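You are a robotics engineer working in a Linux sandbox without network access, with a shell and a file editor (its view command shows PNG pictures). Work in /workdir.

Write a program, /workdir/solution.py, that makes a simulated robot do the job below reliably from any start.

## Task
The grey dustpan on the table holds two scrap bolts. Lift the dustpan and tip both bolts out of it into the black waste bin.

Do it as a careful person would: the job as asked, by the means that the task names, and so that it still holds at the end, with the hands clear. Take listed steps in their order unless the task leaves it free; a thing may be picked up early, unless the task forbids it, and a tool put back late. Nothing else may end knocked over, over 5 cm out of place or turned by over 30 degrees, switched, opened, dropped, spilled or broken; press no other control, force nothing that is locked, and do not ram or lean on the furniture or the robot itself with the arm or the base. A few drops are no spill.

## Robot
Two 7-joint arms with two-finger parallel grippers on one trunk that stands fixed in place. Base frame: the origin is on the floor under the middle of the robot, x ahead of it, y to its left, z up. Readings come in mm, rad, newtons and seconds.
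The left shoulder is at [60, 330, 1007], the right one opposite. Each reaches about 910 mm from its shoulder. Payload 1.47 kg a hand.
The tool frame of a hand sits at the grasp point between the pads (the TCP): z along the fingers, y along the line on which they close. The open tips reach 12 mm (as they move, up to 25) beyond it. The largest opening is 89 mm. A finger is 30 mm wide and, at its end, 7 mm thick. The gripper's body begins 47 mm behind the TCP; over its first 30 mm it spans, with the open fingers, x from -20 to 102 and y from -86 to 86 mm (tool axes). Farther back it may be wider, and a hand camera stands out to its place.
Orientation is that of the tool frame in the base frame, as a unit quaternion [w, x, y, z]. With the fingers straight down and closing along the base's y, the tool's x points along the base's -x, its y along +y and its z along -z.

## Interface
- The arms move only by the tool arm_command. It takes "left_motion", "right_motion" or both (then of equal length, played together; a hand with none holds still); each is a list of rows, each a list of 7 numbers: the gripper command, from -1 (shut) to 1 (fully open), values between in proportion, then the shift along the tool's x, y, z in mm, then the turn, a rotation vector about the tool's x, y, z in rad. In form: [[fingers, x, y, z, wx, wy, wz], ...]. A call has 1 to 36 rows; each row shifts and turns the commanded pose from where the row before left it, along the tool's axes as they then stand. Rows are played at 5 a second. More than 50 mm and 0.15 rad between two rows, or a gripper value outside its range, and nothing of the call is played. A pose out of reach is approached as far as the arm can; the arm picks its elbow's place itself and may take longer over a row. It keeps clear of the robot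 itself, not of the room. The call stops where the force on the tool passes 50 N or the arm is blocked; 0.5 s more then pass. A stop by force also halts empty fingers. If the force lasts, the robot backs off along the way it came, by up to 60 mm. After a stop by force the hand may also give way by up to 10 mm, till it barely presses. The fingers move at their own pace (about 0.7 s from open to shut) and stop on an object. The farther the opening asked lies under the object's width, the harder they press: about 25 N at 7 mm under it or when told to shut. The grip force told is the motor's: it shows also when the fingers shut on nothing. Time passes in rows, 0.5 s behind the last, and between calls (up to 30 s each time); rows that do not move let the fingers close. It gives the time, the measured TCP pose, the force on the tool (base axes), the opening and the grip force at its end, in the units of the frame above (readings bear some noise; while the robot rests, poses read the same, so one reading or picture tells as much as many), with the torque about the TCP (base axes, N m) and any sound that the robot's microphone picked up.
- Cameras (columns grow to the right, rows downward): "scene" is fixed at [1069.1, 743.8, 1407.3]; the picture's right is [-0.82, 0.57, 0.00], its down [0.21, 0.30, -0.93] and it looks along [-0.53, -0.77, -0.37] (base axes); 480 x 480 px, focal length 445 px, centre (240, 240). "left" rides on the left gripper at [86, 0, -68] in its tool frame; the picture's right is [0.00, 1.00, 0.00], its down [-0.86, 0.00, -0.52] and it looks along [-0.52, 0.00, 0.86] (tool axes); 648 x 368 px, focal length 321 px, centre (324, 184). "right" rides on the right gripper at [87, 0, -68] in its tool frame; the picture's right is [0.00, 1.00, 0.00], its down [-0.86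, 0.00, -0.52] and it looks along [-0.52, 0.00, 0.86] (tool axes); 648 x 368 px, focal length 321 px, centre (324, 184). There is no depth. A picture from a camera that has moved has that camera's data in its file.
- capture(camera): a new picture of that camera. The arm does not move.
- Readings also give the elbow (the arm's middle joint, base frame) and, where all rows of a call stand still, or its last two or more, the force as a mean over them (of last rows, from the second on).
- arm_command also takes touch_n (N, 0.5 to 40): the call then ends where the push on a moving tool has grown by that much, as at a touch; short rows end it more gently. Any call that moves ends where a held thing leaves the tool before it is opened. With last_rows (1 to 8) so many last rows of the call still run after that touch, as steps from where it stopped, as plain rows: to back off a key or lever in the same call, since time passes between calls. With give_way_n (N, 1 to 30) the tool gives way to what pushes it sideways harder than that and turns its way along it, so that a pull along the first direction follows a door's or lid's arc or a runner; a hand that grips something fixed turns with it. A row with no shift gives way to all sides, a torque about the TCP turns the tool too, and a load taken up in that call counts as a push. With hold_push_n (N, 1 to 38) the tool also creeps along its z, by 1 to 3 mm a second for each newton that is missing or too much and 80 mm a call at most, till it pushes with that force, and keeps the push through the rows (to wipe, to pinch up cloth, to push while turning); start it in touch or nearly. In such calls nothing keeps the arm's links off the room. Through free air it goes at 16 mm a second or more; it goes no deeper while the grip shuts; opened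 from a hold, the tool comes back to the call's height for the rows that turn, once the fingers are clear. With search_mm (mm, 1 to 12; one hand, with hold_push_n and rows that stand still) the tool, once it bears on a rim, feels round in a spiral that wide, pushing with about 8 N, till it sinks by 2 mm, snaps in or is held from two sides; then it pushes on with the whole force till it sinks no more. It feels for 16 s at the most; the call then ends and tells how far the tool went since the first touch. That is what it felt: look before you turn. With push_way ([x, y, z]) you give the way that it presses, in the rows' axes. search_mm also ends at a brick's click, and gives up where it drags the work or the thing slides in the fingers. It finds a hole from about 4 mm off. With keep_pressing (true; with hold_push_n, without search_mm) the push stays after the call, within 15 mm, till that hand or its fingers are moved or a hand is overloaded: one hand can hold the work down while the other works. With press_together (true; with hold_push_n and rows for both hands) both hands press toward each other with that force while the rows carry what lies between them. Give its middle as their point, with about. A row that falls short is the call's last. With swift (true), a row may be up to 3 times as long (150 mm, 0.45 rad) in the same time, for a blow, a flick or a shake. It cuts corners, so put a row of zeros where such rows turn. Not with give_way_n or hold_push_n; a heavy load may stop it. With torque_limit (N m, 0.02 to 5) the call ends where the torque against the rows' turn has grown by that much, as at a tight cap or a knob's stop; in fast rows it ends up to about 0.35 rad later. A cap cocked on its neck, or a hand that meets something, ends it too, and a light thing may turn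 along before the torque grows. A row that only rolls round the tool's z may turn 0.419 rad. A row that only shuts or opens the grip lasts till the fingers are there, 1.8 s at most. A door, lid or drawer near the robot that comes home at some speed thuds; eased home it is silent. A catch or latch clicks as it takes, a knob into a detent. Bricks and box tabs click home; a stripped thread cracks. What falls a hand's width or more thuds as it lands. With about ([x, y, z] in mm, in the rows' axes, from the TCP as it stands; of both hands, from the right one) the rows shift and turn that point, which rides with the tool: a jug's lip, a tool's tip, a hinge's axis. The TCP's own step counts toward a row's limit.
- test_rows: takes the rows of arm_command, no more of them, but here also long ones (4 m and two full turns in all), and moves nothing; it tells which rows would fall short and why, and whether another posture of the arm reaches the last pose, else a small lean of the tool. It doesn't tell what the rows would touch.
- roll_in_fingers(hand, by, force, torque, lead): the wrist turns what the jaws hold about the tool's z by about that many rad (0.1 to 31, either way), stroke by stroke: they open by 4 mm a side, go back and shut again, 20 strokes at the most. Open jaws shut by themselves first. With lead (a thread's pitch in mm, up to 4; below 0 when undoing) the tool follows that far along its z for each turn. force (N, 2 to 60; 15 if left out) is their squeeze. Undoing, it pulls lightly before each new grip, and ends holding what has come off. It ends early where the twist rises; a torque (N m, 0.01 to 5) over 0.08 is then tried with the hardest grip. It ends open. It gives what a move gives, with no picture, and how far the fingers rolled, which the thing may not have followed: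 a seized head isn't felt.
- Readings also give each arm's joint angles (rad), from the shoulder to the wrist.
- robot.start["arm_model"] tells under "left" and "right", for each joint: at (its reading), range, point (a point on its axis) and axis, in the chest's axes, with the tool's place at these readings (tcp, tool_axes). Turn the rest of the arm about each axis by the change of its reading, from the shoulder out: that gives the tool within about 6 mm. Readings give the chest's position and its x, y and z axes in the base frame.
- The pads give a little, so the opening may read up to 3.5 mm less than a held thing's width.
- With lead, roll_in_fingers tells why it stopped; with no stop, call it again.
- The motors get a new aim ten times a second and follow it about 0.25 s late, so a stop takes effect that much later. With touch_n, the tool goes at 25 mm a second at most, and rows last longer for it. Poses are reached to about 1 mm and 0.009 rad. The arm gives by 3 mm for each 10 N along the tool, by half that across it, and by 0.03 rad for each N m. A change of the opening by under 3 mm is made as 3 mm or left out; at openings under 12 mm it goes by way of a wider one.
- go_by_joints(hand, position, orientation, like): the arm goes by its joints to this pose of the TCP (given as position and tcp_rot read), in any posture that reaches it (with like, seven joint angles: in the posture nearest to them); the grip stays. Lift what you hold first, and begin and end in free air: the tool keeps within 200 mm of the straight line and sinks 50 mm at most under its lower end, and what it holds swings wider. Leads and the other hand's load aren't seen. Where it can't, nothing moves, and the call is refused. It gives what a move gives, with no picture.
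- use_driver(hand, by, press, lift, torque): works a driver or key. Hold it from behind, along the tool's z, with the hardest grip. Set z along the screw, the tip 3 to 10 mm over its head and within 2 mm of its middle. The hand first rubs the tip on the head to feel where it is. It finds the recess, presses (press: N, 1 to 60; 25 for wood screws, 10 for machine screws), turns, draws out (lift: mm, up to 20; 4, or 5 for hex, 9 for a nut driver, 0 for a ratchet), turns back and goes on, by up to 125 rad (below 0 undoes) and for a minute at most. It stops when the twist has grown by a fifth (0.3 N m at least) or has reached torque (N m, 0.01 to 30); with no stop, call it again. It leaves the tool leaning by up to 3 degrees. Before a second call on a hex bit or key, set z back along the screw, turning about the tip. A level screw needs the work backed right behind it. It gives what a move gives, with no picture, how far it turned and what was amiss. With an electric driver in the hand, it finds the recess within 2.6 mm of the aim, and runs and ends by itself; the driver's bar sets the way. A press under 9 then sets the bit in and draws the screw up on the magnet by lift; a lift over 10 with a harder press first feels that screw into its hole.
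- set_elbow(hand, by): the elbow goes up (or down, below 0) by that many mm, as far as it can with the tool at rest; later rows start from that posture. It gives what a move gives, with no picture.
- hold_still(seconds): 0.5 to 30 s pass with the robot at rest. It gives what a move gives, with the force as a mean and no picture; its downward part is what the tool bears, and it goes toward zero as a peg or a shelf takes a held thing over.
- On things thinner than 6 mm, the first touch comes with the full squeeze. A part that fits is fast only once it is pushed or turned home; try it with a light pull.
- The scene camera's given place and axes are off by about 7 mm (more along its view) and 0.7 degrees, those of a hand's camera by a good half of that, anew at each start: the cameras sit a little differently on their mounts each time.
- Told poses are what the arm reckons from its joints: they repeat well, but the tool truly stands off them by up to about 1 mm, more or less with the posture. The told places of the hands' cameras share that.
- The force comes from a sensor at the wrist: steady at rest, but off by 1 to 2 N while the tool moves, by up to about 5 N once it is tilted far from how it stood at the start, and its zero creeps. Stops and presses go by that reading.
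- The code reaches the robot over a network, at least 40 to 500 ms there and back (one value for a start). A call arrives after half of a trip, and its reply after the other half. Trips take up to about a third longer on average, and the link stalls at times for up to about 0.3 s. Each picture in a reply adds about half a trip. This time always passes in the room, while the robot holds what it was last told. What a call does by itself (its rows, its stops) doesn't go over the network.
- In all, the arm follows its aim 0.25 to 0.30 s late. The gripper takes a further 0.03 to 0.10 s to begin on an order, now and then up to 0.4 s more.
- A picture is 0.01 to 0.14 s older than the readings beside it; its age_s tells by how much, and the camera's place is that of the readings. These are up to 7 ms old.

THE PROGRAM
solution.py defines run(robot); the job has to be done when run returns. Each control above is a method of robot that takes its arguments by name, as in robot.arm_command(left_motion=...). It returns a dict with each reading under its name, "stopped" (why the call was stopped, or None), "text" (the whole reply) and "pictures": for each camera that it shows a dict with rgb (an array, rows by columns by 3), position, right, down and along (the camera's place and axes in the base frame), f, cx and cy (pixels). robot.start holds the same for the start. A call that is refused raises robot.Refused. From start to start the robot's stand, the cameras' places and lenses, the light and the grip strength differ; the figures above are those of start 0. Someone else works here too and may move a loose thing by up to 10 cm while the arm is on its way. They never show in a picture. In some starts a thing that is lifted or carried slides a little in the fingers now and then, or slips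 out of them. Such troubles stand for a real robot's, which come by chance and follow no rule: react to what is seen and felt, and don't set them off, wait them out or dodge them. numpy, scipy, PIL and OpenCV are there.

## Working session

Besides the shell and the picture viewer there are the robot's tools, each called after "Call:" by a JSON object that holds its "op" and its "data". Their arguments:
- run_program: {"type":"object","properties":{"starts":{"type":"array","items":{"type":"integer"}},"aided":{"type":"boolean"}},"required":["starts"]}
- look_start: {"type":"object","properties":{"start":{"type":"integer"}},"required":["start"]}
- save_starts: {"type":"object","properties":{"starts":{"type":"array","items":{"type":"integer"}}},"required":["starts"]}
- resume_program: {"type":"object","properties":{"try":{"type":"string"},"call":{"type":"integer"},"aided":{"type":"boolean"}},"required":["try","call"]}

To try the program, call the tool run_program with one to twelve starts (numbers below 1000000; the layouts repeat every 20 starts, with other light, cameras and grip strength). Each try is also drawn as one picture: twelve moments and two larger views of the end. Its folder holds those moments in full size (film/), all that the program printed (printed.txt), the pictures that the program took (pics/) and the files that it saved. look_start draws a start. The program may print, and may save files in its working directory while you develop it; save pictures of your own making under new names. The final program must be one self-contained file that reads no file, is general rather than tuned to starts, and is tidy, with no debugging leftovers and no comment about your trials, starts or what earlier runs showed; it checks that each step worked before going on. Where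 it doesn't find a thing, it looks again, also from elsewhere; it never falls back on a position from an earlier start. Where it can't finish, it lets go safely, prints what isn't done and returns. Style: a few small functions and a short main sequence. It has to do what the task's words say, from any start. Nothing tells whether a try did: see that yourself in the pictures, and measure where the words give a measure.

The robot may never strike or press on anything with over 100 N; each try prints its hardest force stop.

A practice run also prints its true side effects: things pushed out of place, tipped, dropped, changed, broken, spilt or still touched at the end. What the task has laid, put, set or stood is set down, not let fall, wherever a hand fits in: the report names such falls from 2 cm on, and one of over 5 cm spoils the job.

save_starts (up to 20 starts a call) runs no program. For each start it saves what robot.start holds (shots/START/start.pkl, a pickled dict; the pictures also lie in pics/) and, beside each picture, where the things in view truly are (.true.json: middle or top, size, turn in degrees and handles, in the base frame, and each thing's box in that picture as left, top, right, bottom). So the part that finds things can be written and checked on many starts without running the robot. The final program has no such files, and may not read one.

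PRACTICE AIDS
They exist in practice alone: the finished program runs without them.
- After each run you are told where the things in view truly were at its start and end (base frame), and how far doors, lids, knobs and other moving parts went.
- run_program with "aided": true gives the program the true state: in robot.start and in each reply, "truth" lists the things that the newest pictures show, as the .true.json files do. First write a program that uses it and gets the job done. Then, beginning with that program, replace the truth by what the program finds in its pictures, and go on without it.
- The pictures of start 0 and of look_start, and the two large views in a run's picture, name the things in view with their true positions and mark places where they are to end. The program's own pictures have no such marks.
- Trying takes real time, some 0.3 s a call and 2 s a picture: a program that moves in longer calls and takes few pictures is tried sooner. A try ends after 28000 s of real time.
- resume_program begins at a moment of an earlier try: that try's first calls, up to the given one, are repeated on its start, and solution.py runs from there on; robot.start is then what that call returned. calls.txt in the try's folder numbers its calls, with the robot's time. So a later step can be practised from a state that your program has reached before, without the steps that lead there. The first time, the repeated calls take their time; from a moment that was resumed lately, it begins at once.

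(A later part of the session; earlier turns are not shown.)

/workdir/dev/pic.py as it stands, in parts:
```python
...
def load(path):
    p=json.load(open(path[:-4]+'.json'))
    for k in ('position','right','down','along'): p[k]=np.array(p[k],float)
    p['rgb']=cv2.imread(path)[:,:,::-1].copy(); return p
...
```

View /workdir/view/m.png

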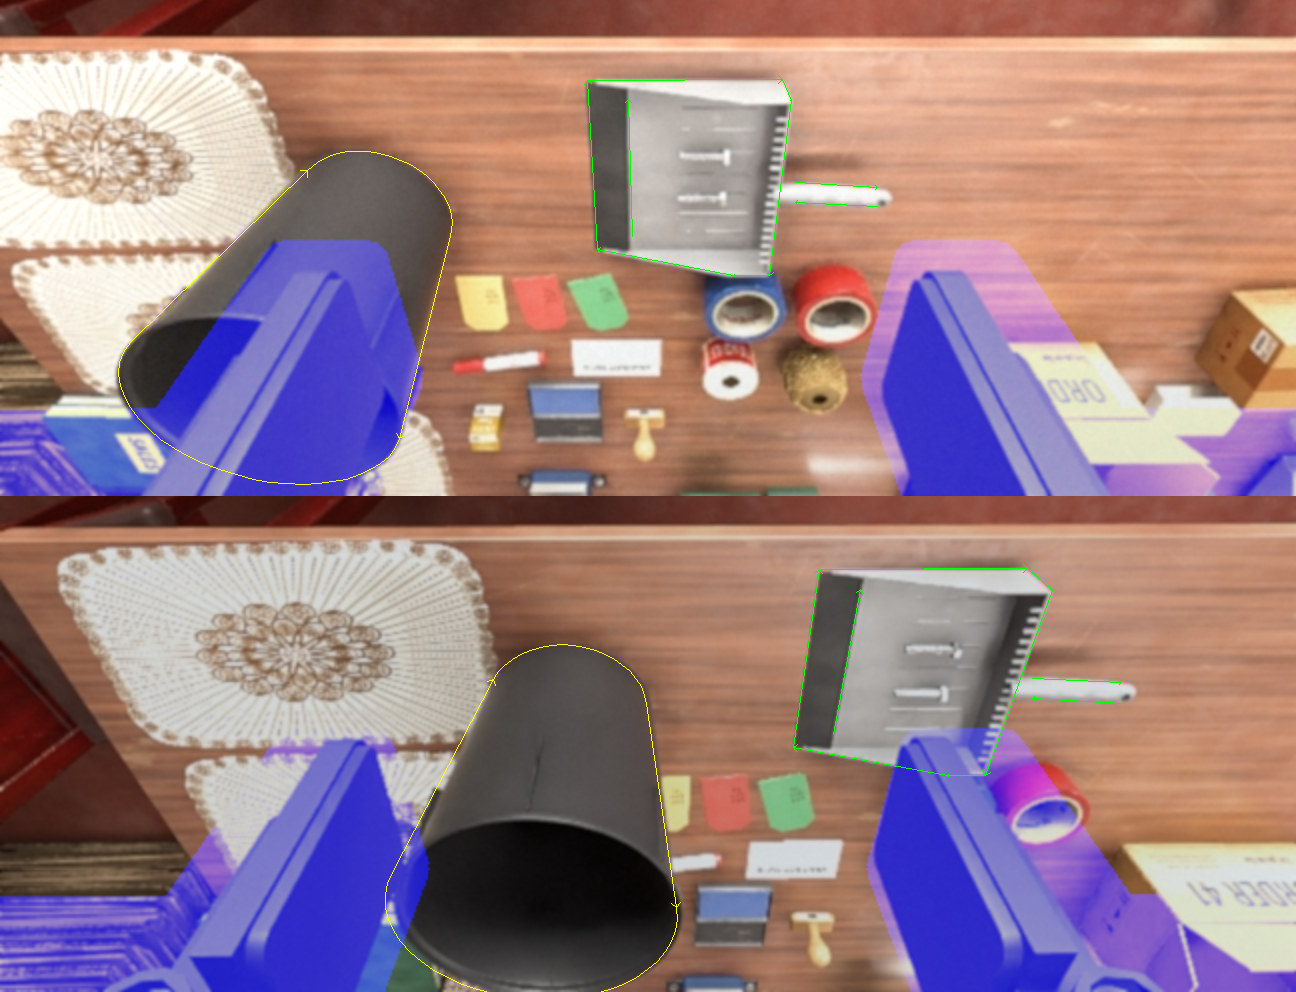

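```bash
cd /workdir; ls; ls dev; ls runs; cat dev/base.py; cat dev/e7.py
```

```text
dev
pics
runs
shots
solution.py
start0
view
base.py
e1.py
e2.py
e3.py
e4.py
e5.py
e6.py
e7.py
mont.py
pic.py
t1.py
vis.py
002_start0
003_start0
004_start0
005_start0
005_start1
005_start2
006_start2
006_start3
006_start4
006_start5
006_start6
006_start7
006_start8
006_start9
007_start3
008_start10
008_start11
008_start12
008_start13
008_start14
008_start15
008_start16
008_start17
008_start18
008_start2
008_start3
008_start5
import numpy as np, pickle
from scipy.spatial.transform import Rotation as Rot

def pose(r, hand):
    w,x,y,z = r[hand+'_tcp_rot']
    return np.array(r[hand+'_position'],float), Rot.from_quat([x,y,z,w]).as_matrix()
def quat(R):
    x,y,z,w = Rot.from_matrix(R).as_quat(); return [float(w),float(x),float(y),float(z)]
def rows_to(p,R,targets,grip,step=40,turn=0.12):
    rows=[]
    for q,Q in targets:
        rv=Rot.from_matrix(R.T@Q).as_rotvec()
        n=int(max(1,np.ceil(np.linalg.norm(q-p)/step),np.ceil(np.linalg.norm(rv)/turn)))
        d=(q-p)/n
        for i in range(n):
            rows.append([grip,*map(float,R.T@d),*map(float,rv/n)])
            R=R@Rot.from_rotvec(rv/n).as_matrix()
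        p=q
    return rows
class Bot:
    def __init__(s,robot): s.robot=robot; s.r=robot.start; s.grip={'left':1.0,'right':1.0}
    def move(s,hand,targets,grip=None,step=40,turn=0.12,still=0,**kw):
        if grip is not None: s.grip[hand]=grip
        rows=rows_to(*pose(s.r,hand),targets,s.grip[hand],step,turn)+[[s.grip[hand],0,0,0,0,0,0]]*still
        for i in range(0,len(rows),36):
            s.r=s.robot.arm_command(**{hand+'_motion':rows[i:i+36]},**kw)
            if s.r['stopped']: print('STOP',s.r['stopped']); break
        p,R=pose(s.r,hand)
        print(hand,'t',s.r['t'],'at',p,'err',np.round(p-targets[-1][0],1),round(Rot.from_matrix(R.T@targets[-1][1]).magnitude(),3),'F',s.r[hand+'_force'],'T',s.r[hand+'_wrist_torque'],'w',s.r[hand+'_grip_width'],s.r[hand+'_gripper_force'],'q',s.r[hand+'_joint angles'], list(s.r.get('pictures',{})))
        return s.r
def tool(heading,lean):
    """camera side (tool x) towards heading; fingers leaning from straight down towards heading"""
    h=np.array([np.cos(heading),np.sin(heading),0]); u=np.array([0,0,1.])
    z=h*np.sin(lean)-u*np.cos(lean); x=h*np.cos(lean)+u*np.sin(lean)
    return np.column_stack([x,np.cross(z,x),z])
CAM=np.array([86,0,-68.]); LOOK=np.array([-0.517,0,0.856])
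def aim(R,target,dist):
    return np.array(target)-R@LOOK*dist-R@CAM, R
import json
D=np.radians
def run(robot):
    b=Bot(robot); f=open('log.txt','w'); J=[]
    T={t['name']:t for t in robot.start['truth']}
    LEAN,DIST,H=D(45),145,34
    G=tool(np.pi,LEAN); g=np.array([-DIST,-121,H]); S={}
    def hand(lip,yaw,tilt=0):
        R=Rot.from_euler('ZY',[yaw,tilt]).as_matrix(); return lip+R@g, R@G
    def log(tag,r):
        T.update({t['name']:t for t in r['truth']})
        p,R=pose(b.r,'right'); Rp=R@G.T
        rel=S['rel']=Rp.T@(np.array(T['dustpan']['centre'])-p)+g-[-171.5,0,32]
        J.append(dict(tag=tag,t=b.r['t'],truth=r['truth'],p=p.tolist(),R=R.tolist())); json.dump(J,open('truth.json','w'))
        if not tag.startswith('see'): print(tag,b.r['t'],'w',b.r['right_grip_width'],'Fz',b.r['right_force'][2],'rel',rel.round(0),'tilt',T['dustpan']['tilt'],'pan',T['dustpan']['centre'],T['dustpan']['yaw'],'bin',T['waste bin']['centre'][:2],[t['centre'] for t in r['truth'] if t['name']=='bolt'],b.r.get('heard',''),b.r['stopped'] or '',file=f,flush=True)
    def move(tag,targets,hand='right',grip=None,step=48,turn=.14,still=0,**kw):
        if grip is not None: b.grip[hand]=grip
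        rows=rows_to(*pose(b.r,hand),targets,b.grip[hand],step,turn)+[[b.grip[hand],0,0,0,0,0,0]]*still
        for i in range(0,len(rows),36):
            b.r=robot.arm_command(**{hand+'_motion':rows[i:i+36]},**kw); log(tag,b.r)
            if b.r['stopped'] and not (kw and 'left the' not in b.r['stopped']): raise SystemExit
    def see(*cams):
        for cam in cams: log('see '+cam,robot.capture(camera=cam))
    def pan():
        c=np.array(T['dustpan']['centre']); yaw=D(T['dustpan']['yaw'])
        return np.array([c[0],c[1],770])+171.5*np.array([np.cos(yaw),np.sin(yaw),0]), yaw
    try:
        move('park',[(np.array([450,600,1300.]),tool(D(-70),D(78)))],'left'); see('left')
        lip,yaw=pan(); p,R=hand(lip,yaw)
        move('high',[aim(tool(yaw+np.pi,D(45)),T['dustpan']['centre'],400)],grip=-0.2); see('right')
        for attempt in range(3):
            for i in range(3):
                lip,yaw=pan(); p,R=hand(lip,yaw)
                move('pre',[(p+[0,0,80],R)],grip=-.2); see('right')
                if np.linalg.norm(pan()[0]-lip)<3: break
            move('down',[(p+[0,0,12],R)],step=20)
            move('touch',[(p-[0,0,10],R)],step=2,touch_n=3); print('touch z',b.r['right_position'],file=f)
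            move('shut',[(p,R)],grip=-1,still=3); see('right','left')
            move('lift',[hand(lip+[0,0,18],yaw)],step=9); see('right')
            if S['rel'][2]>-7: break
            move('redo',[(p+[0,0,18],R)],grip=-.2,still=3)
        bn=np.array(T['waste bin']['centre']); psi=np.arctan2(*(bn-T['dustpan']['centre'])[1::-1])-D(8); u=np.array([np.cos(psi),np.sin(psi),0])
        top=np.array([bn[0],bn[1],1042+35]); wait=top-u*160
        move('rise',[hand(lip+[0,0,75],yaw,D(-2)),hand(wait,psi,D(-4))]); see('right','left','scene')
        bn=np.array(T['waste bin']['centre']); top=np.array([bn[0],bn[1],1042+35]); lip2=top-u*25
        move('tip',[hand(lip2,psi,D(4))]+[hand(lip2-[0,0,10],psi,D(k)) for k in range(12,93,8)],turn=.145,still=1); see('left','right')
        move('back',[hand(lip2-u*(84-k)*1.6,psi,D(k)) for k in range(84,3,-8)]+[hand(lip+[0,0,75],yaw),hand(lip+[0,0,30],yaw)],turn=.145); see('right')
        move('set',[hand(lip+[0,0,-2],yaw)],step=5,touch_n=3)
        move('open',[pose(b.r,'right')],grip=-0.2,still=3)
        move('up',[(p+[0,0,80],R),aim(tool(yaw+np.pi,D(45)),T['dustpan']['centre'],400)]); see('right')
        move('look',[(np.array([560,-50,1200.]),tool(D(45),D(40))),aim(tool(D(0),D(31)),[bn[0],bn[1],800],450)],grip=1); see('right')
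    except SystemExit:
        robot.hold_still(seconds=1); see('right','left','scene'); log('end',robot.hold_still(seconds=.5))
```

```bash
cd /workdir; cat dev/vis.py; cat dev/t1.py; cat dev/pic.py; cat dev/mont.py
```

```text
import cv2
import numpy as np
from scipy.optimize import least_squares
from scipy.spatial.transform import Rotation

# Shapes in mm. The pan's frame: origin under the middle of the lip, x out of the mouth, z up.
PAN_HALF, PAN_DEPTH, WALL_TOP, WALL_KINK, LIP_STRIP = 122.5, 215.0, 50.0, 170.0, 45.0
PAN_BODY = np.array([[x, side * PAN_HALF, z] for side in (-1, 1) for x, z in
                     ((0, 1), (-WALL_KINK, WALL_TOP), (-PAN_DEPTH, WALL_TOP), (-PAN_DEPTH, 1))])
HANDLE_ROOT, HANDLE_END, HANDLE_HALF = np.array([-235.0, 0, 45]), np.array([-325.0, 0, 54]), 11.0
BIN_RIM, BIN_FOOT, BIN_HEIGHT = 120.0, 95.0, 272.0
RING = np.array([[np.cos(a), np.sin(a), 0] for a in np.linspace(0, 2 * np.pi, 48, endpoint=False)])
BIN_BODY = np.vstack([RING * BIN_FOOT, RING * BIN_RIM + [0, 0, BIN_HEIGHT]])
UP = np.array([0.0, 0.0, 1.0])


def frame(place=(0, 0, 0), yaw=0.0, pitch=0.0, roll=0.0):
    """A pose as a 4 x 4 matrix; angles in degrees, and a positive pitch lowers the x axis."""
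    pose = np.eye(4)
    pose[:3, :3] = Rotation.from_euler("ZYX", [yaw, pitch, roll], degrees=True).as_matrix()
    pose[:3, 3] = place
    return pose


def carry(pose, points):
    return np.asarray(points, float) @ pose[:3, :3].T + pose[:3, 3]


def grid(*axes):
    return np.stack(np.meshgrid(*axes, indexing="ij"), -1).reshape(-1, len(axes)).astype(float)


class View:
    """A picture with its camera, and maps of how colourless and how light each pixel is."""

    def __init__(self, picture):
        self.eye = np.asarray(picture["position"], float)
        self.axes = np.array([picture[k] for k in ("right", "down", "along")], float)
        self.focal, self.centre = picture["f"], np.array([picture["cx"], picture["cy"]]) - 0.5
        rgb = cv2.GaussianBlur(np.asarray(picture["rgb"], np.float32), (0, 0), 0.8)
        top = rgb.max(2)
        self.grey = np.clip(1.15 - (top - rgb.min(2)) / (top + 20) / 0.25, 0, 1)
        self.light = np.log(rgb.mean(2) + 12)

    def project(self, points):
        local = (points - self.eye) @ self.axes.T
        return local[..., :2] / np.maximum(local[..., 2:], 1) * self.focal + self.centre

    def hide(self, points, margin):
        """Blanks what lies behind the convex body with these corners."""
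        hull = cv2.convexHull(np.clip(self.project(points), -3000, 3000).astype(np.int32))
        mask = np.zeros(self.grey.shape, np.uint8)
        cv2.fillConvexPoly(mask, hull, 1)
        cv2.polylines(mask, [hull], True, 1, 2 * margin)
        self.grey[mask > 0] = self.light[mask > 0] = np.nan

    def hide_fingers(self, tool, opening):
        for side in (-1, 1):
            for thick, end in ((14, 22 - opening / 9), (40, -8 - opening / 9)):
                self.hide(carry(tool, grid((-15, 15), side * (opening / 2 + np.array([0, thick])), (-40, end))), 9)


def sample(image, pixels):
    """The image's values at these pixels (an array of rows), NaN outside it."""
    return cv2.remap(image, pixels.astype(np.float32), None, cv2.INTER_LINEAR, borderValue=np.nan)


def seen_mean(values, default):
    """The mean of each row; values that are hidden count as the default."""
    return np.where(np.isnan(values), default, values).mean(-1)


def steps(image, inside, outside, cap):
    """How much higher the image is inside than outside, as a mean over pairs of pixels, -1 to 1."""
    return seen_mean(np.clip((sample(image, inside) - sample(image, outside)) / cap, -1, 1), 0)


def pan_likeness(view, places, yaw):
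    """For many places of the pan's middle: is there a grey tray with a dark lip and a handle?"""
    def pixels(xs, ys, z):
        return view.project(places[:, None] + carry(frame(yaw=yaw), grid(np.add(xs, PAN_DEPTH / 2), ys, [z])))

    across, lengthwise, handle = (-80, -27, 27, 80), (-80, -130, -180), (-265, -290, -315)
    lip, floor, front = pixels([-22], across, 2), pixels([-75], across, 2), pixels([25], across, 0)
    return (steps(view.light, floor, lip, 0.5) + steps(view.light, front, lip, 0.5) + steps(view.grey, lip, front, 0.6)
            + 2 * steps(view.grey, pixels(lengthwise, (-95, 95), 15), pixels(lengthwise, (-152, 152), 15), 0.6)
            + steps(view.grey, pixels([-185], (-80, -50, 50, 80), 25), pixels([-250], (-80, -50, 50, 80), 25), 0.6)
            + steps(view.grey, pixels(handle, (0, 0), 50), pixels(handle, (-35, 35), 50), 0.6))


def bin_likeness(view, places):
    """For many places of the bin's foot: is there a dark, colourless cone on a lighter ground?"""
    toward = (view.eye - places) * [1, 1, 0]
    toward /= np.linalg.norm(toward, axis=1, keepdims=True) + 1e-6
    across = np.cross(UP, toward)
    spots = [(way * across, share) for way in (-1, 1) for share in (0.05, 0.3, 0.6, 0.9)]
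    spots += [(toward * np.cos(a) + across * np.sin(a), 0) for a in (-0.8, 0, 0.8)]
    spots += [(-toward * np.cos(a) + across * np.sin(a), 1) for a in (-0.8, 0, 0.8)]
    inside, outside = (view.project(np.stack(
        [places + way * (BIN_FOOT + share * (BIN_RIM - BIN_FOOT) + gap) + UP * share * BIN_HEIGHT
         for way, share in spots], 1)) for gap in (-22, 22))
    return steps(view.light, outside, inside, 0.6) + steps(view.grey, inside, outside, 0.6)


def outline(view, pose, corners):
    """The edges that bound a convex body in the picture, each with the body on its right."""
    order = cv2.convexHull(view.project(carry(pose, corners)).astype(np.float32), returnPoints=False)[:, 0]
    return list(zip(corners[order], corners[np.roll(order, -1)]))


def pan_edges(view, pose):
    """Edges as (start, end, map): across each, the map falls from the right side to the left."""
    edges = [(a, b, view.grey) for a, b in outline(view, pose, PAN_BODY)]
    edges.append((np.array([-LIP_STRIP, -100, 3]), np.array([-LIP_STRIP, 100, 3]), view.light))
    edges[-1] = (edges[-1][1], edges[-1][0], view.light)
    side = np.cross(HANDLE_END - HANDLE_ROOT, carry(np.linalg.inv(pose), view.eye) - HANDLE_ROOT)
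    side *= HANDLE_HALF / np.linalg.norm(side)
    return edges + [(HANDLE_END + side, HANDLE_ROOT + side, view.grey), (HANDLE_ROOT - side, HANDLE_END - side, view.grey)]


def bin_edges(view, pose):
    dark = 0.5 * view.grey - view.light
    return [(a, b, dark) for a, b in outline(view, pose, BIN_BODY)]


def match_edges(view, pose, edges, reach):
    """Points along the model's edges, the picture's nearest strong edges, and which were found."""
    points, normals, profiles = [], [], []
    offsets = np.arange(-reach - 2, reach + 3)
    for start, end, image in edges:
        count = max(1, int(np.linalg.norm(end - start) / 9))
        along = start + (end - start) * (np.arange(count)[:, None] + 0.5) / count
        way = np.diff(view.project(carry(pose, [start, end])), axis=0)[0]
        normal = np.array([way[1], -way[0]]) / (np.linalg.norm(way) + 1e-9)
        points.append(along)
        normals.append(np.tile(normal, (count, 1)))
        profiles.append(sample(image, view.project(carry(pose, along))[:, None] + offsets[:, None] * normal))
    points, normals, profiles = np.vstack(points), np.vstack(normals), np.vstack(profiles)
    fall = (profiles[:, :-4] + profiles[:, 1:-3] - profiles[:, 3:-1] - profiles[:, 4:]) / 2
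    seen = ~np.isnan(fall).any(1)
    points, normals, fall, offsets = points[seen], normals[seen], fall[seen], offsets[2:-2]
    best = np.argmax(fall * (1 - 0.5 * (offsets / reach) ** 2), axis=1)
    peak = np.clip(fall - 0.6 * fall[np.arange(len(best)), best, None], 0, None) * (abs(offsets - offsets[best, None]) < 3)
    shift = peak @ offsets / (peak.sum(1) + 1e-9)
    return points, normals, view.project(carry(pose, points)) + shift[:, None] * normals, fall.max(1, initial=0) > 0.2


def fit(views, pose, edges_of, slack, reaches=(14, 9, 5, 4)):
    """Moves a model till its edges lie on the pictures' edges.

    slack is how far x, y, z (mm), yaw, pitch and roll (degrees) may be off.
    Gives the pose and the share of the visible edges that agree with it."""
    def moved(change):
        return pose @ frame(change[:3] * slack[:3], *(change[3:] * slack[3:]))

    def misses(change):
        now = moved(change)
        return np.concatenate([np.where(found, ((view.project(carry(now, points)) - pixels) * normals).sum(1), 99)
                               for view, (points, normals, pixels, found) in zip(views, matches)])

    slack, change = np.asarray(slack, float), np.zeros(6)
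    for reach in reaches:
        matches = [match_edges(view, moved(change), edges_of(view, moved(change)), reach) for view in views]
        change = least_squares(lambda c: np.append(misses(c), 3 * c), change, loss="cauchy", f_scale=reach / 3,
                               diff_step=None, max_nfev=8).x
    left = np.abs(misses(change))
    return moved(change), (left < 2.5).sum() / max(len(left), 25)


def search_pan(views, heights):
    """The best fit of the pan anywhere in front of the robot, and its quality."""
    places = grid(np.arange(300, 1001, 25), np.arange(-600, 701, 25), heights)
    yaws = np.arange(-180, 180, 12)
    scores = np.array([sum(pan_likeness(view, places, yaw) for view in views) for yaw in yaws])
    fits = []
    for _ in range(4):
        turn, spot = np.unravel_index(scores.argmax(), scores.shape)
        guess = frame(places[spot], yaws[turn]) @ frame([PAN_DEPTH / 2, 0, 0])
        fits.append(fit(views, guess, pan_edges, (30, 30, 30, 10, 0, 0), (18, 14, 9, 5, 4)))
        scores[:, np.linalg.norm(places - places[spot], axis=1) < 40] = -np.inf
    return max(fits, key=lambda found: found[1])


def search_bin(views, middle, span):
    """The best fit of the bin on the table within span of middle, and its quality."""
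    places = middle + grid(np.arange(-span, span + 1, 15), np.arange(-span, span + 1, 15), [0])
    best = places[np.argmax(sum(bin_likeness(view, places) for view in views))]
    return fit(views, frame(best), bin_edges, (30, 30, 0, 0, 0, 0))
import sys,pickle,json,time; sys.path.insert(0,'dev')
from vis import *
from base import pose
def draw(pic,view,T,edges_of,col):
    im=pic
    for a,b,_ in edges_of(view,T):
        p,q=view.project(carry(T,[a,b]))*2+.5; cv2.arrowedLine(im,tuple(p.astype(int)),tuple(q.astype(int)),col,1,tipLength=.03)
def desc(T): return T[:3,3].round(1).tolist(), Rotation.from_matrix(T[:3,:3]).as_euler('ZYX',degrees=True).round(1).tolist()
if __name__=='__main__':
  for s in range(int(sys.argv[1])):
    S=pickle.load(open(f'shots/{s}/start.pkl','rb')); tr={t['name']:t for t in json.load(open(f'shots/{s}/pics/000_scene.true.json'))['things']}
    V=[]
    for h in('left','right'):
        v=View(S['pictures'][h]); T=np.eye(4); T[:3,3],T[:3,:3]=pose(S,h); v.hide_fingers(T,S[h+'_grip_width']); V.append(v)
    t=time.time(); P,q=search_pan(V,np.arange(680,881,50)); t1=time.time()-t
    t=time.time(); B,qb=search_bin(V,np.array([650,0,P[2,3]]),600); t2=time.time()-t
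    c=tr['dustpan']['centre']; b=tr['waste bin']['centre']
    print(s,'pan',(P[:3,3]-[c[0],c[1]-171.5,770]).round(1),desc(P)[1][0],round(q,2),'bin',(B[:2,3]-b[:2]).round(1),round(qb,2),round(t1,1),round(t2,2))
    if s==0:
        ims=[]
        for h,v in zip(('left','right'),V):
            im=S['pictures'][h]['rgb'][:,:,::-1].copy(); im[np.isnan(v.grey),0]=200; im=cv2.resize(im,None,fx=2,fy=2); draw(im,v,P,pan_edges,(0,255,0)); draw(im,v,B,bin_edges,(0,255,255)); ims.append(im[240:])
        cv2.imwrite('view/m.png',np.vstack(ims))
import json, numpy as np, cv2
def load(path):
    p=json.load(open(path[:-4]+'.json'))
    for k in ('position','right','down','along'): p[k]=np.array(p[k],float)
    p['rgb']=cv2.imread(path)[:,:,::-1].copy(); return p
def proj(p,X):
    d=np.asarray(X,float)-p['position']; z=d@p['along']
    return np.stack([p['cx']+p['f']*(d@p['right'])/z,p['cy']+p['f']*(d@p['down'])/z],-1)
def ray(p,uv):
    d=p['along']+p['right']*(uv[0]-p['cx'])/p['f']+p['down']*(uv[1]-p['cy'])/p['f']; return d/np.linalg.norm(d)
def onz(p,uv,z):
    d=ray(p,uv); return p['position']+d*(z-p['position'][2])/d[2]
def tri(obs):
    A=np.zeros((3,3));b=np.zeros(3)
    for p,uv in obs:
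        d=ray(p,uv);M=np.eye(3)-np.outer(d,d);A+=M;b+=M@p['position']
    X=np.linalg.solve(A,b); return X.round(1),[ (proj(p,X)-uv).round(1).tolist() for p,uv in obs]
import sys
from PIL import Image, ImageDraw
out,cols,scale=sys.argv[1],int(sys.argv[2]),float(sys.argv[3]); fs=sys.argv[4:]
ims=[Image.open(f).convert('RGB') for f in fs]
ims=[i.resize((int(i.width*scale),int(i.height*scale)),Image.LANCZOS) for i in ims]
w=max(i.width for i in ims);h=max(i.height for i in ims)
M=Image.new('RGB',(w*cols,h*((len(ims)+cols-1)//cols)))
for k,i in enumerate(ims):
    ImageDraw.Draw(i).text((3,3),'/'.join(fs[k].split('/')[-3:]),fill='yellow')
    M.paste(i,(w*(k%cols),h*(k//cols)))
M.save(out)
```

```bash
cd /workdir; ls runs/008_start10 runs/008_start10/pics; cat runs/008_start10/log.txt; python dev/mont.py view/m.png 3 0.8 $(ls runs/008_start10/pics/*.png | grep -v scene)
```

```text
runs/008_start10:
calls.txt
film
film.png
log.txt
pics
printed.txt
solution.py
truth.json

runs/008_start10/pics:
000_left.json
000_left.png
000_right.json
000_right.png
000_scene.json
000_scene.png
002_left.json
002_left.png
005_right.json
005_right.png
007_right.json
007_right.png
012_right.json
012_right.png
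013_left.json
013_left.png
015_right.json
015_right.png
018_right.json
018_right.png
019_left.json
019_left.png
020_scene.json
020_scene.png
022_left.json
022_left.png
023_right.json
023_right.png
027_right.json
027_right.png
032_right.json
032_right.png
035_right.json
035_right.png
park 4.7 w 88.9 Fz 0.3 rel [ -57.  235. -623.] tilt 0 pan [690.0, 258.0, 802.0] -90.0 bin [755.0, -186.0] [[720.0, 220.0, 782.0], [660.0, 220.0, 782.0]]  
high 8.4 w 35.7 Fz 0.1 rel [-129.  -67. -297.] tilt 0 pan [690.0, 258.0, 802.0] -90.0 bin [755.0, -186.0] [[720.0, 220.0, 782.0], [660.0, 220.0, 782.0]]  
pre 11.0 w 35.7 Fz -0.2 rel [  0.   1. -80.] tilt 0 pan [690.0, 258.0, 802.0] -90.0 bin [755.0, -186.0] [[720.0, 220.0, 782.0], [660.0, 220.0, 782.0]]  
down 12.9 w 35.7 Fz 0.0 rel [  1.  -1. -13.] tilt 0 pan [690.0, 258.0, 802.0] -90.0 bin [755.0, -186.0] [[720.0, 220.0, 782.0], [660.0, 220.0, 782.0]]  
touch 15.7 w 35.7 Fz 0.7 rel [0. 0. 1.] tilt 0 pan [690.0, 258.0, 802.0] -90.0 bin [755.0, -186.0] [[720.0, 220.0, 782.0], [660.0, 220.0, 782.0]]  stopped in row 10 (right hand): the force on the tool changed by as much as was asked; the commanded pose now lies on the row's line, as far along as the tool got
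touch z [568.9, 231.4, 802.3]
shut 17.4 w 2.7 Fz -0.1 rel [-0. -1.  1.] tilt 0 pan [689.0, 258.0, 802.0] -90.0 bin [755.0, -186.0] [[718.0, 219.0, 783.0], [659.0, 220.0, 783.0]]  
lift 19.5 w 3.0 Fz -3.2 rel [-1. -1. -1.] tilt 1 pan [689.0, 259.0, 818.0] -89.0 bin [755.0, -186.0] [[719.0, 221.0, 798.0], [659.0, 220.0, 799.0]]  
rise 23.0 w 3.0 Fz -3.3 rel [-1. -1. -1.] tilt 4 pan [750.0, 147.0, 1099.0] -89.0 bin [755.0, -186.0] [[781.0, 108.0, 1082.0], [721.0, 108.0, 1082.0]]  
tip 28.5 w 3.0 Fz -2.4 rel [ 2. -1.  1.] tilt 92 pan [754.0, -200.0, 1235.0] 99.0 bin [757.0, -184.0] [[715.0, -228.0, 783.0], [725.0, -263.0, 783.0]] thud, thud 
back 34.4 w 3.0 Fz -2.5 rel [-0. -1. -0.] tilt 1 pan [688.0, 259.0, 832.0] -89.0 bin [757.0, -184.0] [[715.0, -228.0, 783.0], [725.0, -263.0, 783.0]]  
set 38.1 w 2.7 Fz -1.9 rel [-1. -1.  0.] tilt 0 pan [689.0, 258.0, 802.0] -90.0 bin [757.0, -184.0] [[715.0, -228.0, 783.0], [725.0, -263.0, 783.0]]  stopped in row 7 (right hand): the force on the tool changed by as much as was asked; the commanded pose now lies on the row's line, as far along as the tool got
open 39.9 w 36.1 Fz 0.0 rel [-0. -1.  1.] tilt 0 pan [689.0, 258.0, 802.0] -90.0 bin [757.0, -184.0] [[715.0, -228.0, 783.0], [725.0, -263.0, 783.0]]  
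up 42.4 w 36.1 Fz -0.3 rel [ -73. -107. -252.] tilt 0 pan [689.0, 258.0, 802.0] -90.0 bin [757.0, -184.0] [[715.0, -228.0, 783.0], [725.0, -263.0, 783.0]]  
look 47.0 w 88.5 Fz 0.3 rel [ -30. -564. -342.] tilt 0 pan [689.0, 258.0, 802.0] -90.0 bin [757.0, -184.0] [[715.0, -228.0, 783.0], [725.0, -263.0, 783.0]]  
```

View /workdir/view/m.png

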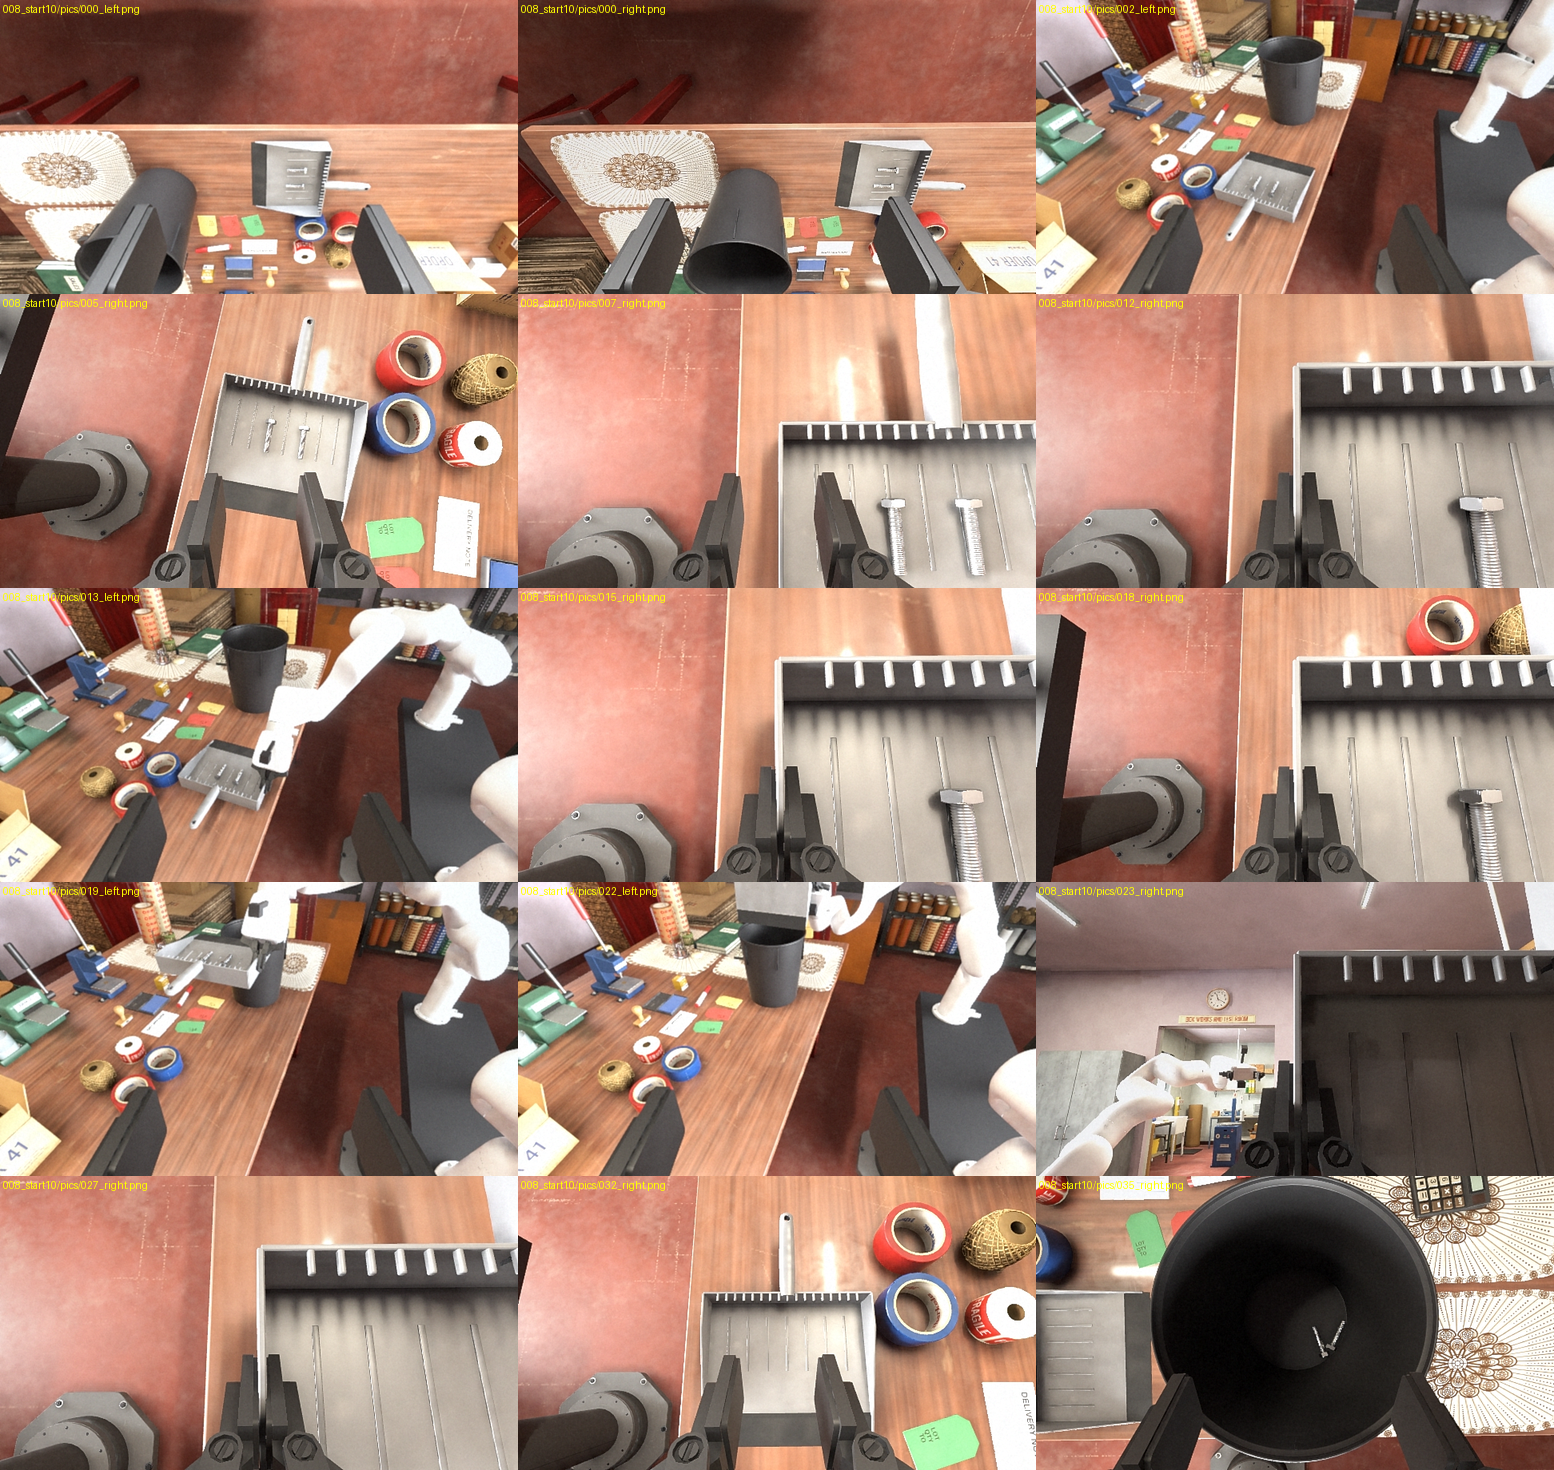

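```bash
cd /workdir; cut -c1-400 runs/008_start10/calls.txt | head -12; python - <<'E'
import json,numpy as np
for s in (10,11,12,13,14,16,17):
  J=json.load(open(f'runs/008_start{s}/truth.json'))
  for j in J:
    if j['tag'] in('high','up'): print(s,j['tag'],j['t'],np.round(j['p']),np.round(j['R'],2)[:,2])
E
```

```text
1 4.7 s arm_command
2 4.9 s capture
3 8.4 s arm_command
4 8.6 s capture
5 11.0 s arm_command
6 11.2 s capture
7 12.9 s arm_command
8 15.7 s arm_command
9 17.4 s arm_command
10 17.6 s capture
11 17.9 s capture
12 19.5 s arm_command
10 high 8.4 [ 640.  117. 1109.] [-0.07  0.64 -0.76]
10 up 42.4 [ 673.  160. 1056.] [ 0.01  0.7  -0.71]
11 high 7.5 [ 690.   99. 1081.] [ 0.    0.71 -0.71]
11 up 36.9 [ 690.  100. 1082.] [ 0.    0.7  -0.71]
12 high 8.4 [ 640.  149. 1081.] [-0.    0.71 -0.71]
12 up 42.5 [ 640.  145. 1081.] [ 0.    0.71 -0.71]
13 high 7.7 [ 650.  120. 1100.] [-0.05  0.66 -0.75]
13 up 39.3 [ 671.  164. 1049.] [-0.    0.71 -0.71]
14 high 8.3 [ 689.  100. 1085.] [ 0.    0.71 -0.71]
14 up 40.2 [ 692.   99. 1080.] [ 0.01  0.71 -0.71]
16 high 7.7 [ 650.  120. 1101.] [-0.05  0.66 -0.75]
16 up 39.2 [ 672.  160. 1052.] [ 0.    0.71 -0.71]
17 high 8.2 [ 690.   99. 1081.] [-0.    0.71 -0.71]
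17 up 35.8 [ 690.   99. 1082.] [ 0.    0.71 -0.71]
```

```bash
cd /workdir; grep -n "test_rows" dev/e*.py | cut -c1-260; grep -rh -i -m3 "short\|posture" runs/00[2-5]*/printed.txt | cut -c1-420 | head -12; cat runs/008_start10/pics/012_right.json; for s in 2 3 5 12 15 18; do echo $s; cut -c1-75 runs/008_start$s/log.txt | grep -v "^park\|^high\|^pre\|^down\|^touch\|^open\|^up\|^look"; ls runs/008_start$s/pics | grep right.png | tr '\n' ' '; echo; done
```

```text
45 ['left hand out of reach, approached as far as the arm can: row 1 (row 1: the arm is stretched; short by 8.0 mm and 0.017 rad)'] ['stopped', 'text', 't', 'left_position', 'left_tcp_rot', 'left_force', 'left_wrist_torque', 'left_grip_width', 'left_gripper_force', 'left_joint angles', 'left_elbow', 'left hand out of reach, approached as far as the arm can', 'right_position', 'right_tcp_rot', 'right_force', 'right_wr
50 ['left hand out of reach, approached as far as the arm can: row 1 (row 1: the arm is stretched; short by 10.0 mm and 0.035 rad)'] ['stopped', 'text', 't', 'left_position', 'left_tcp_rot', 'left_force', 'left_wrist_torque', 'left_grip_width', 'left_gripper_force', 'left_joint angles', 'left_elbow', 'left hand out of reach, approached as far as the arm can', 'right_position', 'right_tcp_rot', 'right_force', 'right_w
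{"position": [568.6, 245.8, 911.7], "right": [1.0, -0.0044, 0.0007], "down": [-0.0041, -0.972, -0.235], "along": [0.0017, 0.235, -0.972], "f": 320.9, "cx": 324.0, "cy": 184.0, "age_s": 0.053}2
shut 15.9 w 2.6 Fz 0.2 rel [-1.  1.  1.] tilt 0 pan [690.0, 208.0, 802.0] -
lift 17.4 w 3.3 Fz -3.9 rel [-1.  1.  0.] tilt 1 pan [691.0, 209.0, 821.0] 
rise 19.4 w 0.0 Fz -0.3 rel [ -72.  -84. -218.] tilt 0 pan [648.0, 193.0, 8
end 19.4 w 0.0 Fz -0.3 rel [ -72.  -84. -218.] tilt 0 pan [648.0, 193.0, 80
000_right.png 005_right.png 007_right.png 012_right.png 015_right.png 019_right.png 
3
shut 16.4 w 2.6 Fz -0.2 rel [1. 1. 0.] tilt 0 pan [640.0, 258.0, 802.0] -90
lift 18.5 w 3.3 Fz -3.7 rel [-0.  0. -0.] tilt 1 pan [640.0, 258.0, 820.0] 
rise 20.8 w 3.3 Fz -4.3 rel [-0.  0. -6.] tilt 1 pan [702.0, 148.0, 1090.0]
tip 25.5 w 3.3 Fz -2.0 rel [ 7. -0. -3.] tilt 94 pan [705.0, -198.0, 1233.0
back 30.7 w 3.3 Fz -2.5 rel [  9.  -0. -12.] tilt 6 pan [638.0, 252.0, 821.
set 32.6 w 3.3 Fz -2.0 rel [  8.   0. -11.] tilt 0 pan [640.0, 250.0, 803.0
000_right.png 005_right.png 007_right.png 012_right.png 015_right.png 018_right.png 023_right.png 026_right.png 031_right.png 033_right.png 
5
shut 17.4 w 2.7 Fz -0.1 rel [-1. -0.  0.] tilt 0 pan [689.0, 208.0, 803.0] 
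lift 19.5 w 2.7 Fz 3.8 rel [ -1.   0. -21.] tilt 0 pan [691.0, 209.0, 802.0
redo 21.2 w 35.9 Fz 0.4 rel [ -2.   1. -15.] tilt 0 pan [691.0, 209.0, 802.
shut 28.7 w 2.7 Fz -2.1 rel [-1. -0.  1.] tilt 1 pan [690.0, 209.0, 803.0] 
lift 30.1 w 3.1 Fz -3.4 rel [-1.  0.  0.] tilt 1 pan [691.0, 210.0, 820.0] 
rise 32.6 w 3.1 Fz -3.0 rel [ 0.  0. -5.] tilt 1 pan [752.0, 99.0, 1093.0] 
tip 36.9 w 3.1 Fz -1.8 rel [ 2.  0. -3.] tilt 96 pan [755.0, -247.0, 1237.0
back 41.5 w 3.1 Fz -2.6 rel [ 3.  0. -8.] tilt 5 pan [691.0, 207.0, 824.0] 
set 43.8 w 2.7 Fz 0.2 rel [ 3.  0. -7.] tilt 0 pan [692.0, 206.0, 802.0] -9
000_right.png 005_right.png 007_right.png 012_right.png 015_right.png 019_right.png 024_right.png 027_right.png 030_right.png 035_right.png 038_right.png 043_right.png 045_right.png 
12
shut 18.6 w 2.9 Fz -2.9 rel [ 0. -0.  1.] tilt 1 pan [640.0, 258.0, 803.0] 
lift 20.6 w 3.1 Fz -3.4 rel [-0. -0. -0.] tilt 1 pan [640.0, 258.0, 820.0] 
rise 24.1 w 3.1 Fz -3.6 rel [-0. -0.  0.] tilt 4 pan [702.0, 148.0, 1097.0]
tip 29.0 w 3.1 Fz -3.4 rel [2. 0. 2.] tilt 92 pan [706.0, -201.0, 1237.0] 1
back 34.8 w 3.1 Fz -3.3 rel [ 4.  0. -7.] tilt 4 pan [638.0, 255.0, 827.0] 
set 37.5 w 3.1 Fz -2.2 rel [ 4. -0. -6.] tilt 0 pan [639.0, 254.0, 802.0] -
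000_right.png 005_right.png 007_right.png 013_right.png 016_right.png 019_right.png 024_right.png 027_right.png 032_right.png 035_right.png 
15
shut 18.3 w 2.8 Fz -0.8 rel [1. 1. 0.] tilt 0 pan [640.0, 258.0, 802.0] -90
lift 20.3 w 3.2 Fz -3.9 rel [-0.  1. -1.] tilt 1 pan [641.0, 258.0, 818.0] 
rise 22.9 w 3.2 Fz -4.2 rel [-2. -0. -8.] tilt 1 pan [701.0, 148.0, 1089.0]
tip 28.1 w 3.2 Fz -4.1 rel [-1.  0. -5.] tilt 95 pan [705.0, -193.0, 1240.0
back 33.1 w 3.2 Fz -2.2 rel [ -1.   0. -14.] tilt 6 pan [640.0, 260.0, 821.
set 35.2 w 2.8 Fz -0.9 rel [  0.   1. -13.] tilt 0 pan [641.0, 258.0, 802.0
000_right.png 005_right.png 007_right.png 012_right.png 015_right.png 018_right.png 023_right.png 026_right.png 031_right.png 034_right.png 
18
shut 17.1 w 2.7 Fz 0.0 rel [-1. -0.  1.] tilt 0 pan [690.0, 258.0, 803.0] -
lift 18.4 w 3.3 Fz -3.1 rel [-1.  0. -0.] tilt 1 pan [690.0, 259.0, 820.0] 
rise 20.0 w 0.0 Fz 0.0 rel [ -31.  -16. -114.] tilt 0 pan [687.0, 264.0, 80
end 20.0 w 0.0 Fz 0.0 rel [ -31.  -16. -114.] tilt 0 pan [687.0, 264.0, 802
000_right.png 005_right.png 007_right.png 012_right.png 015_right.png 019_right.png 
```

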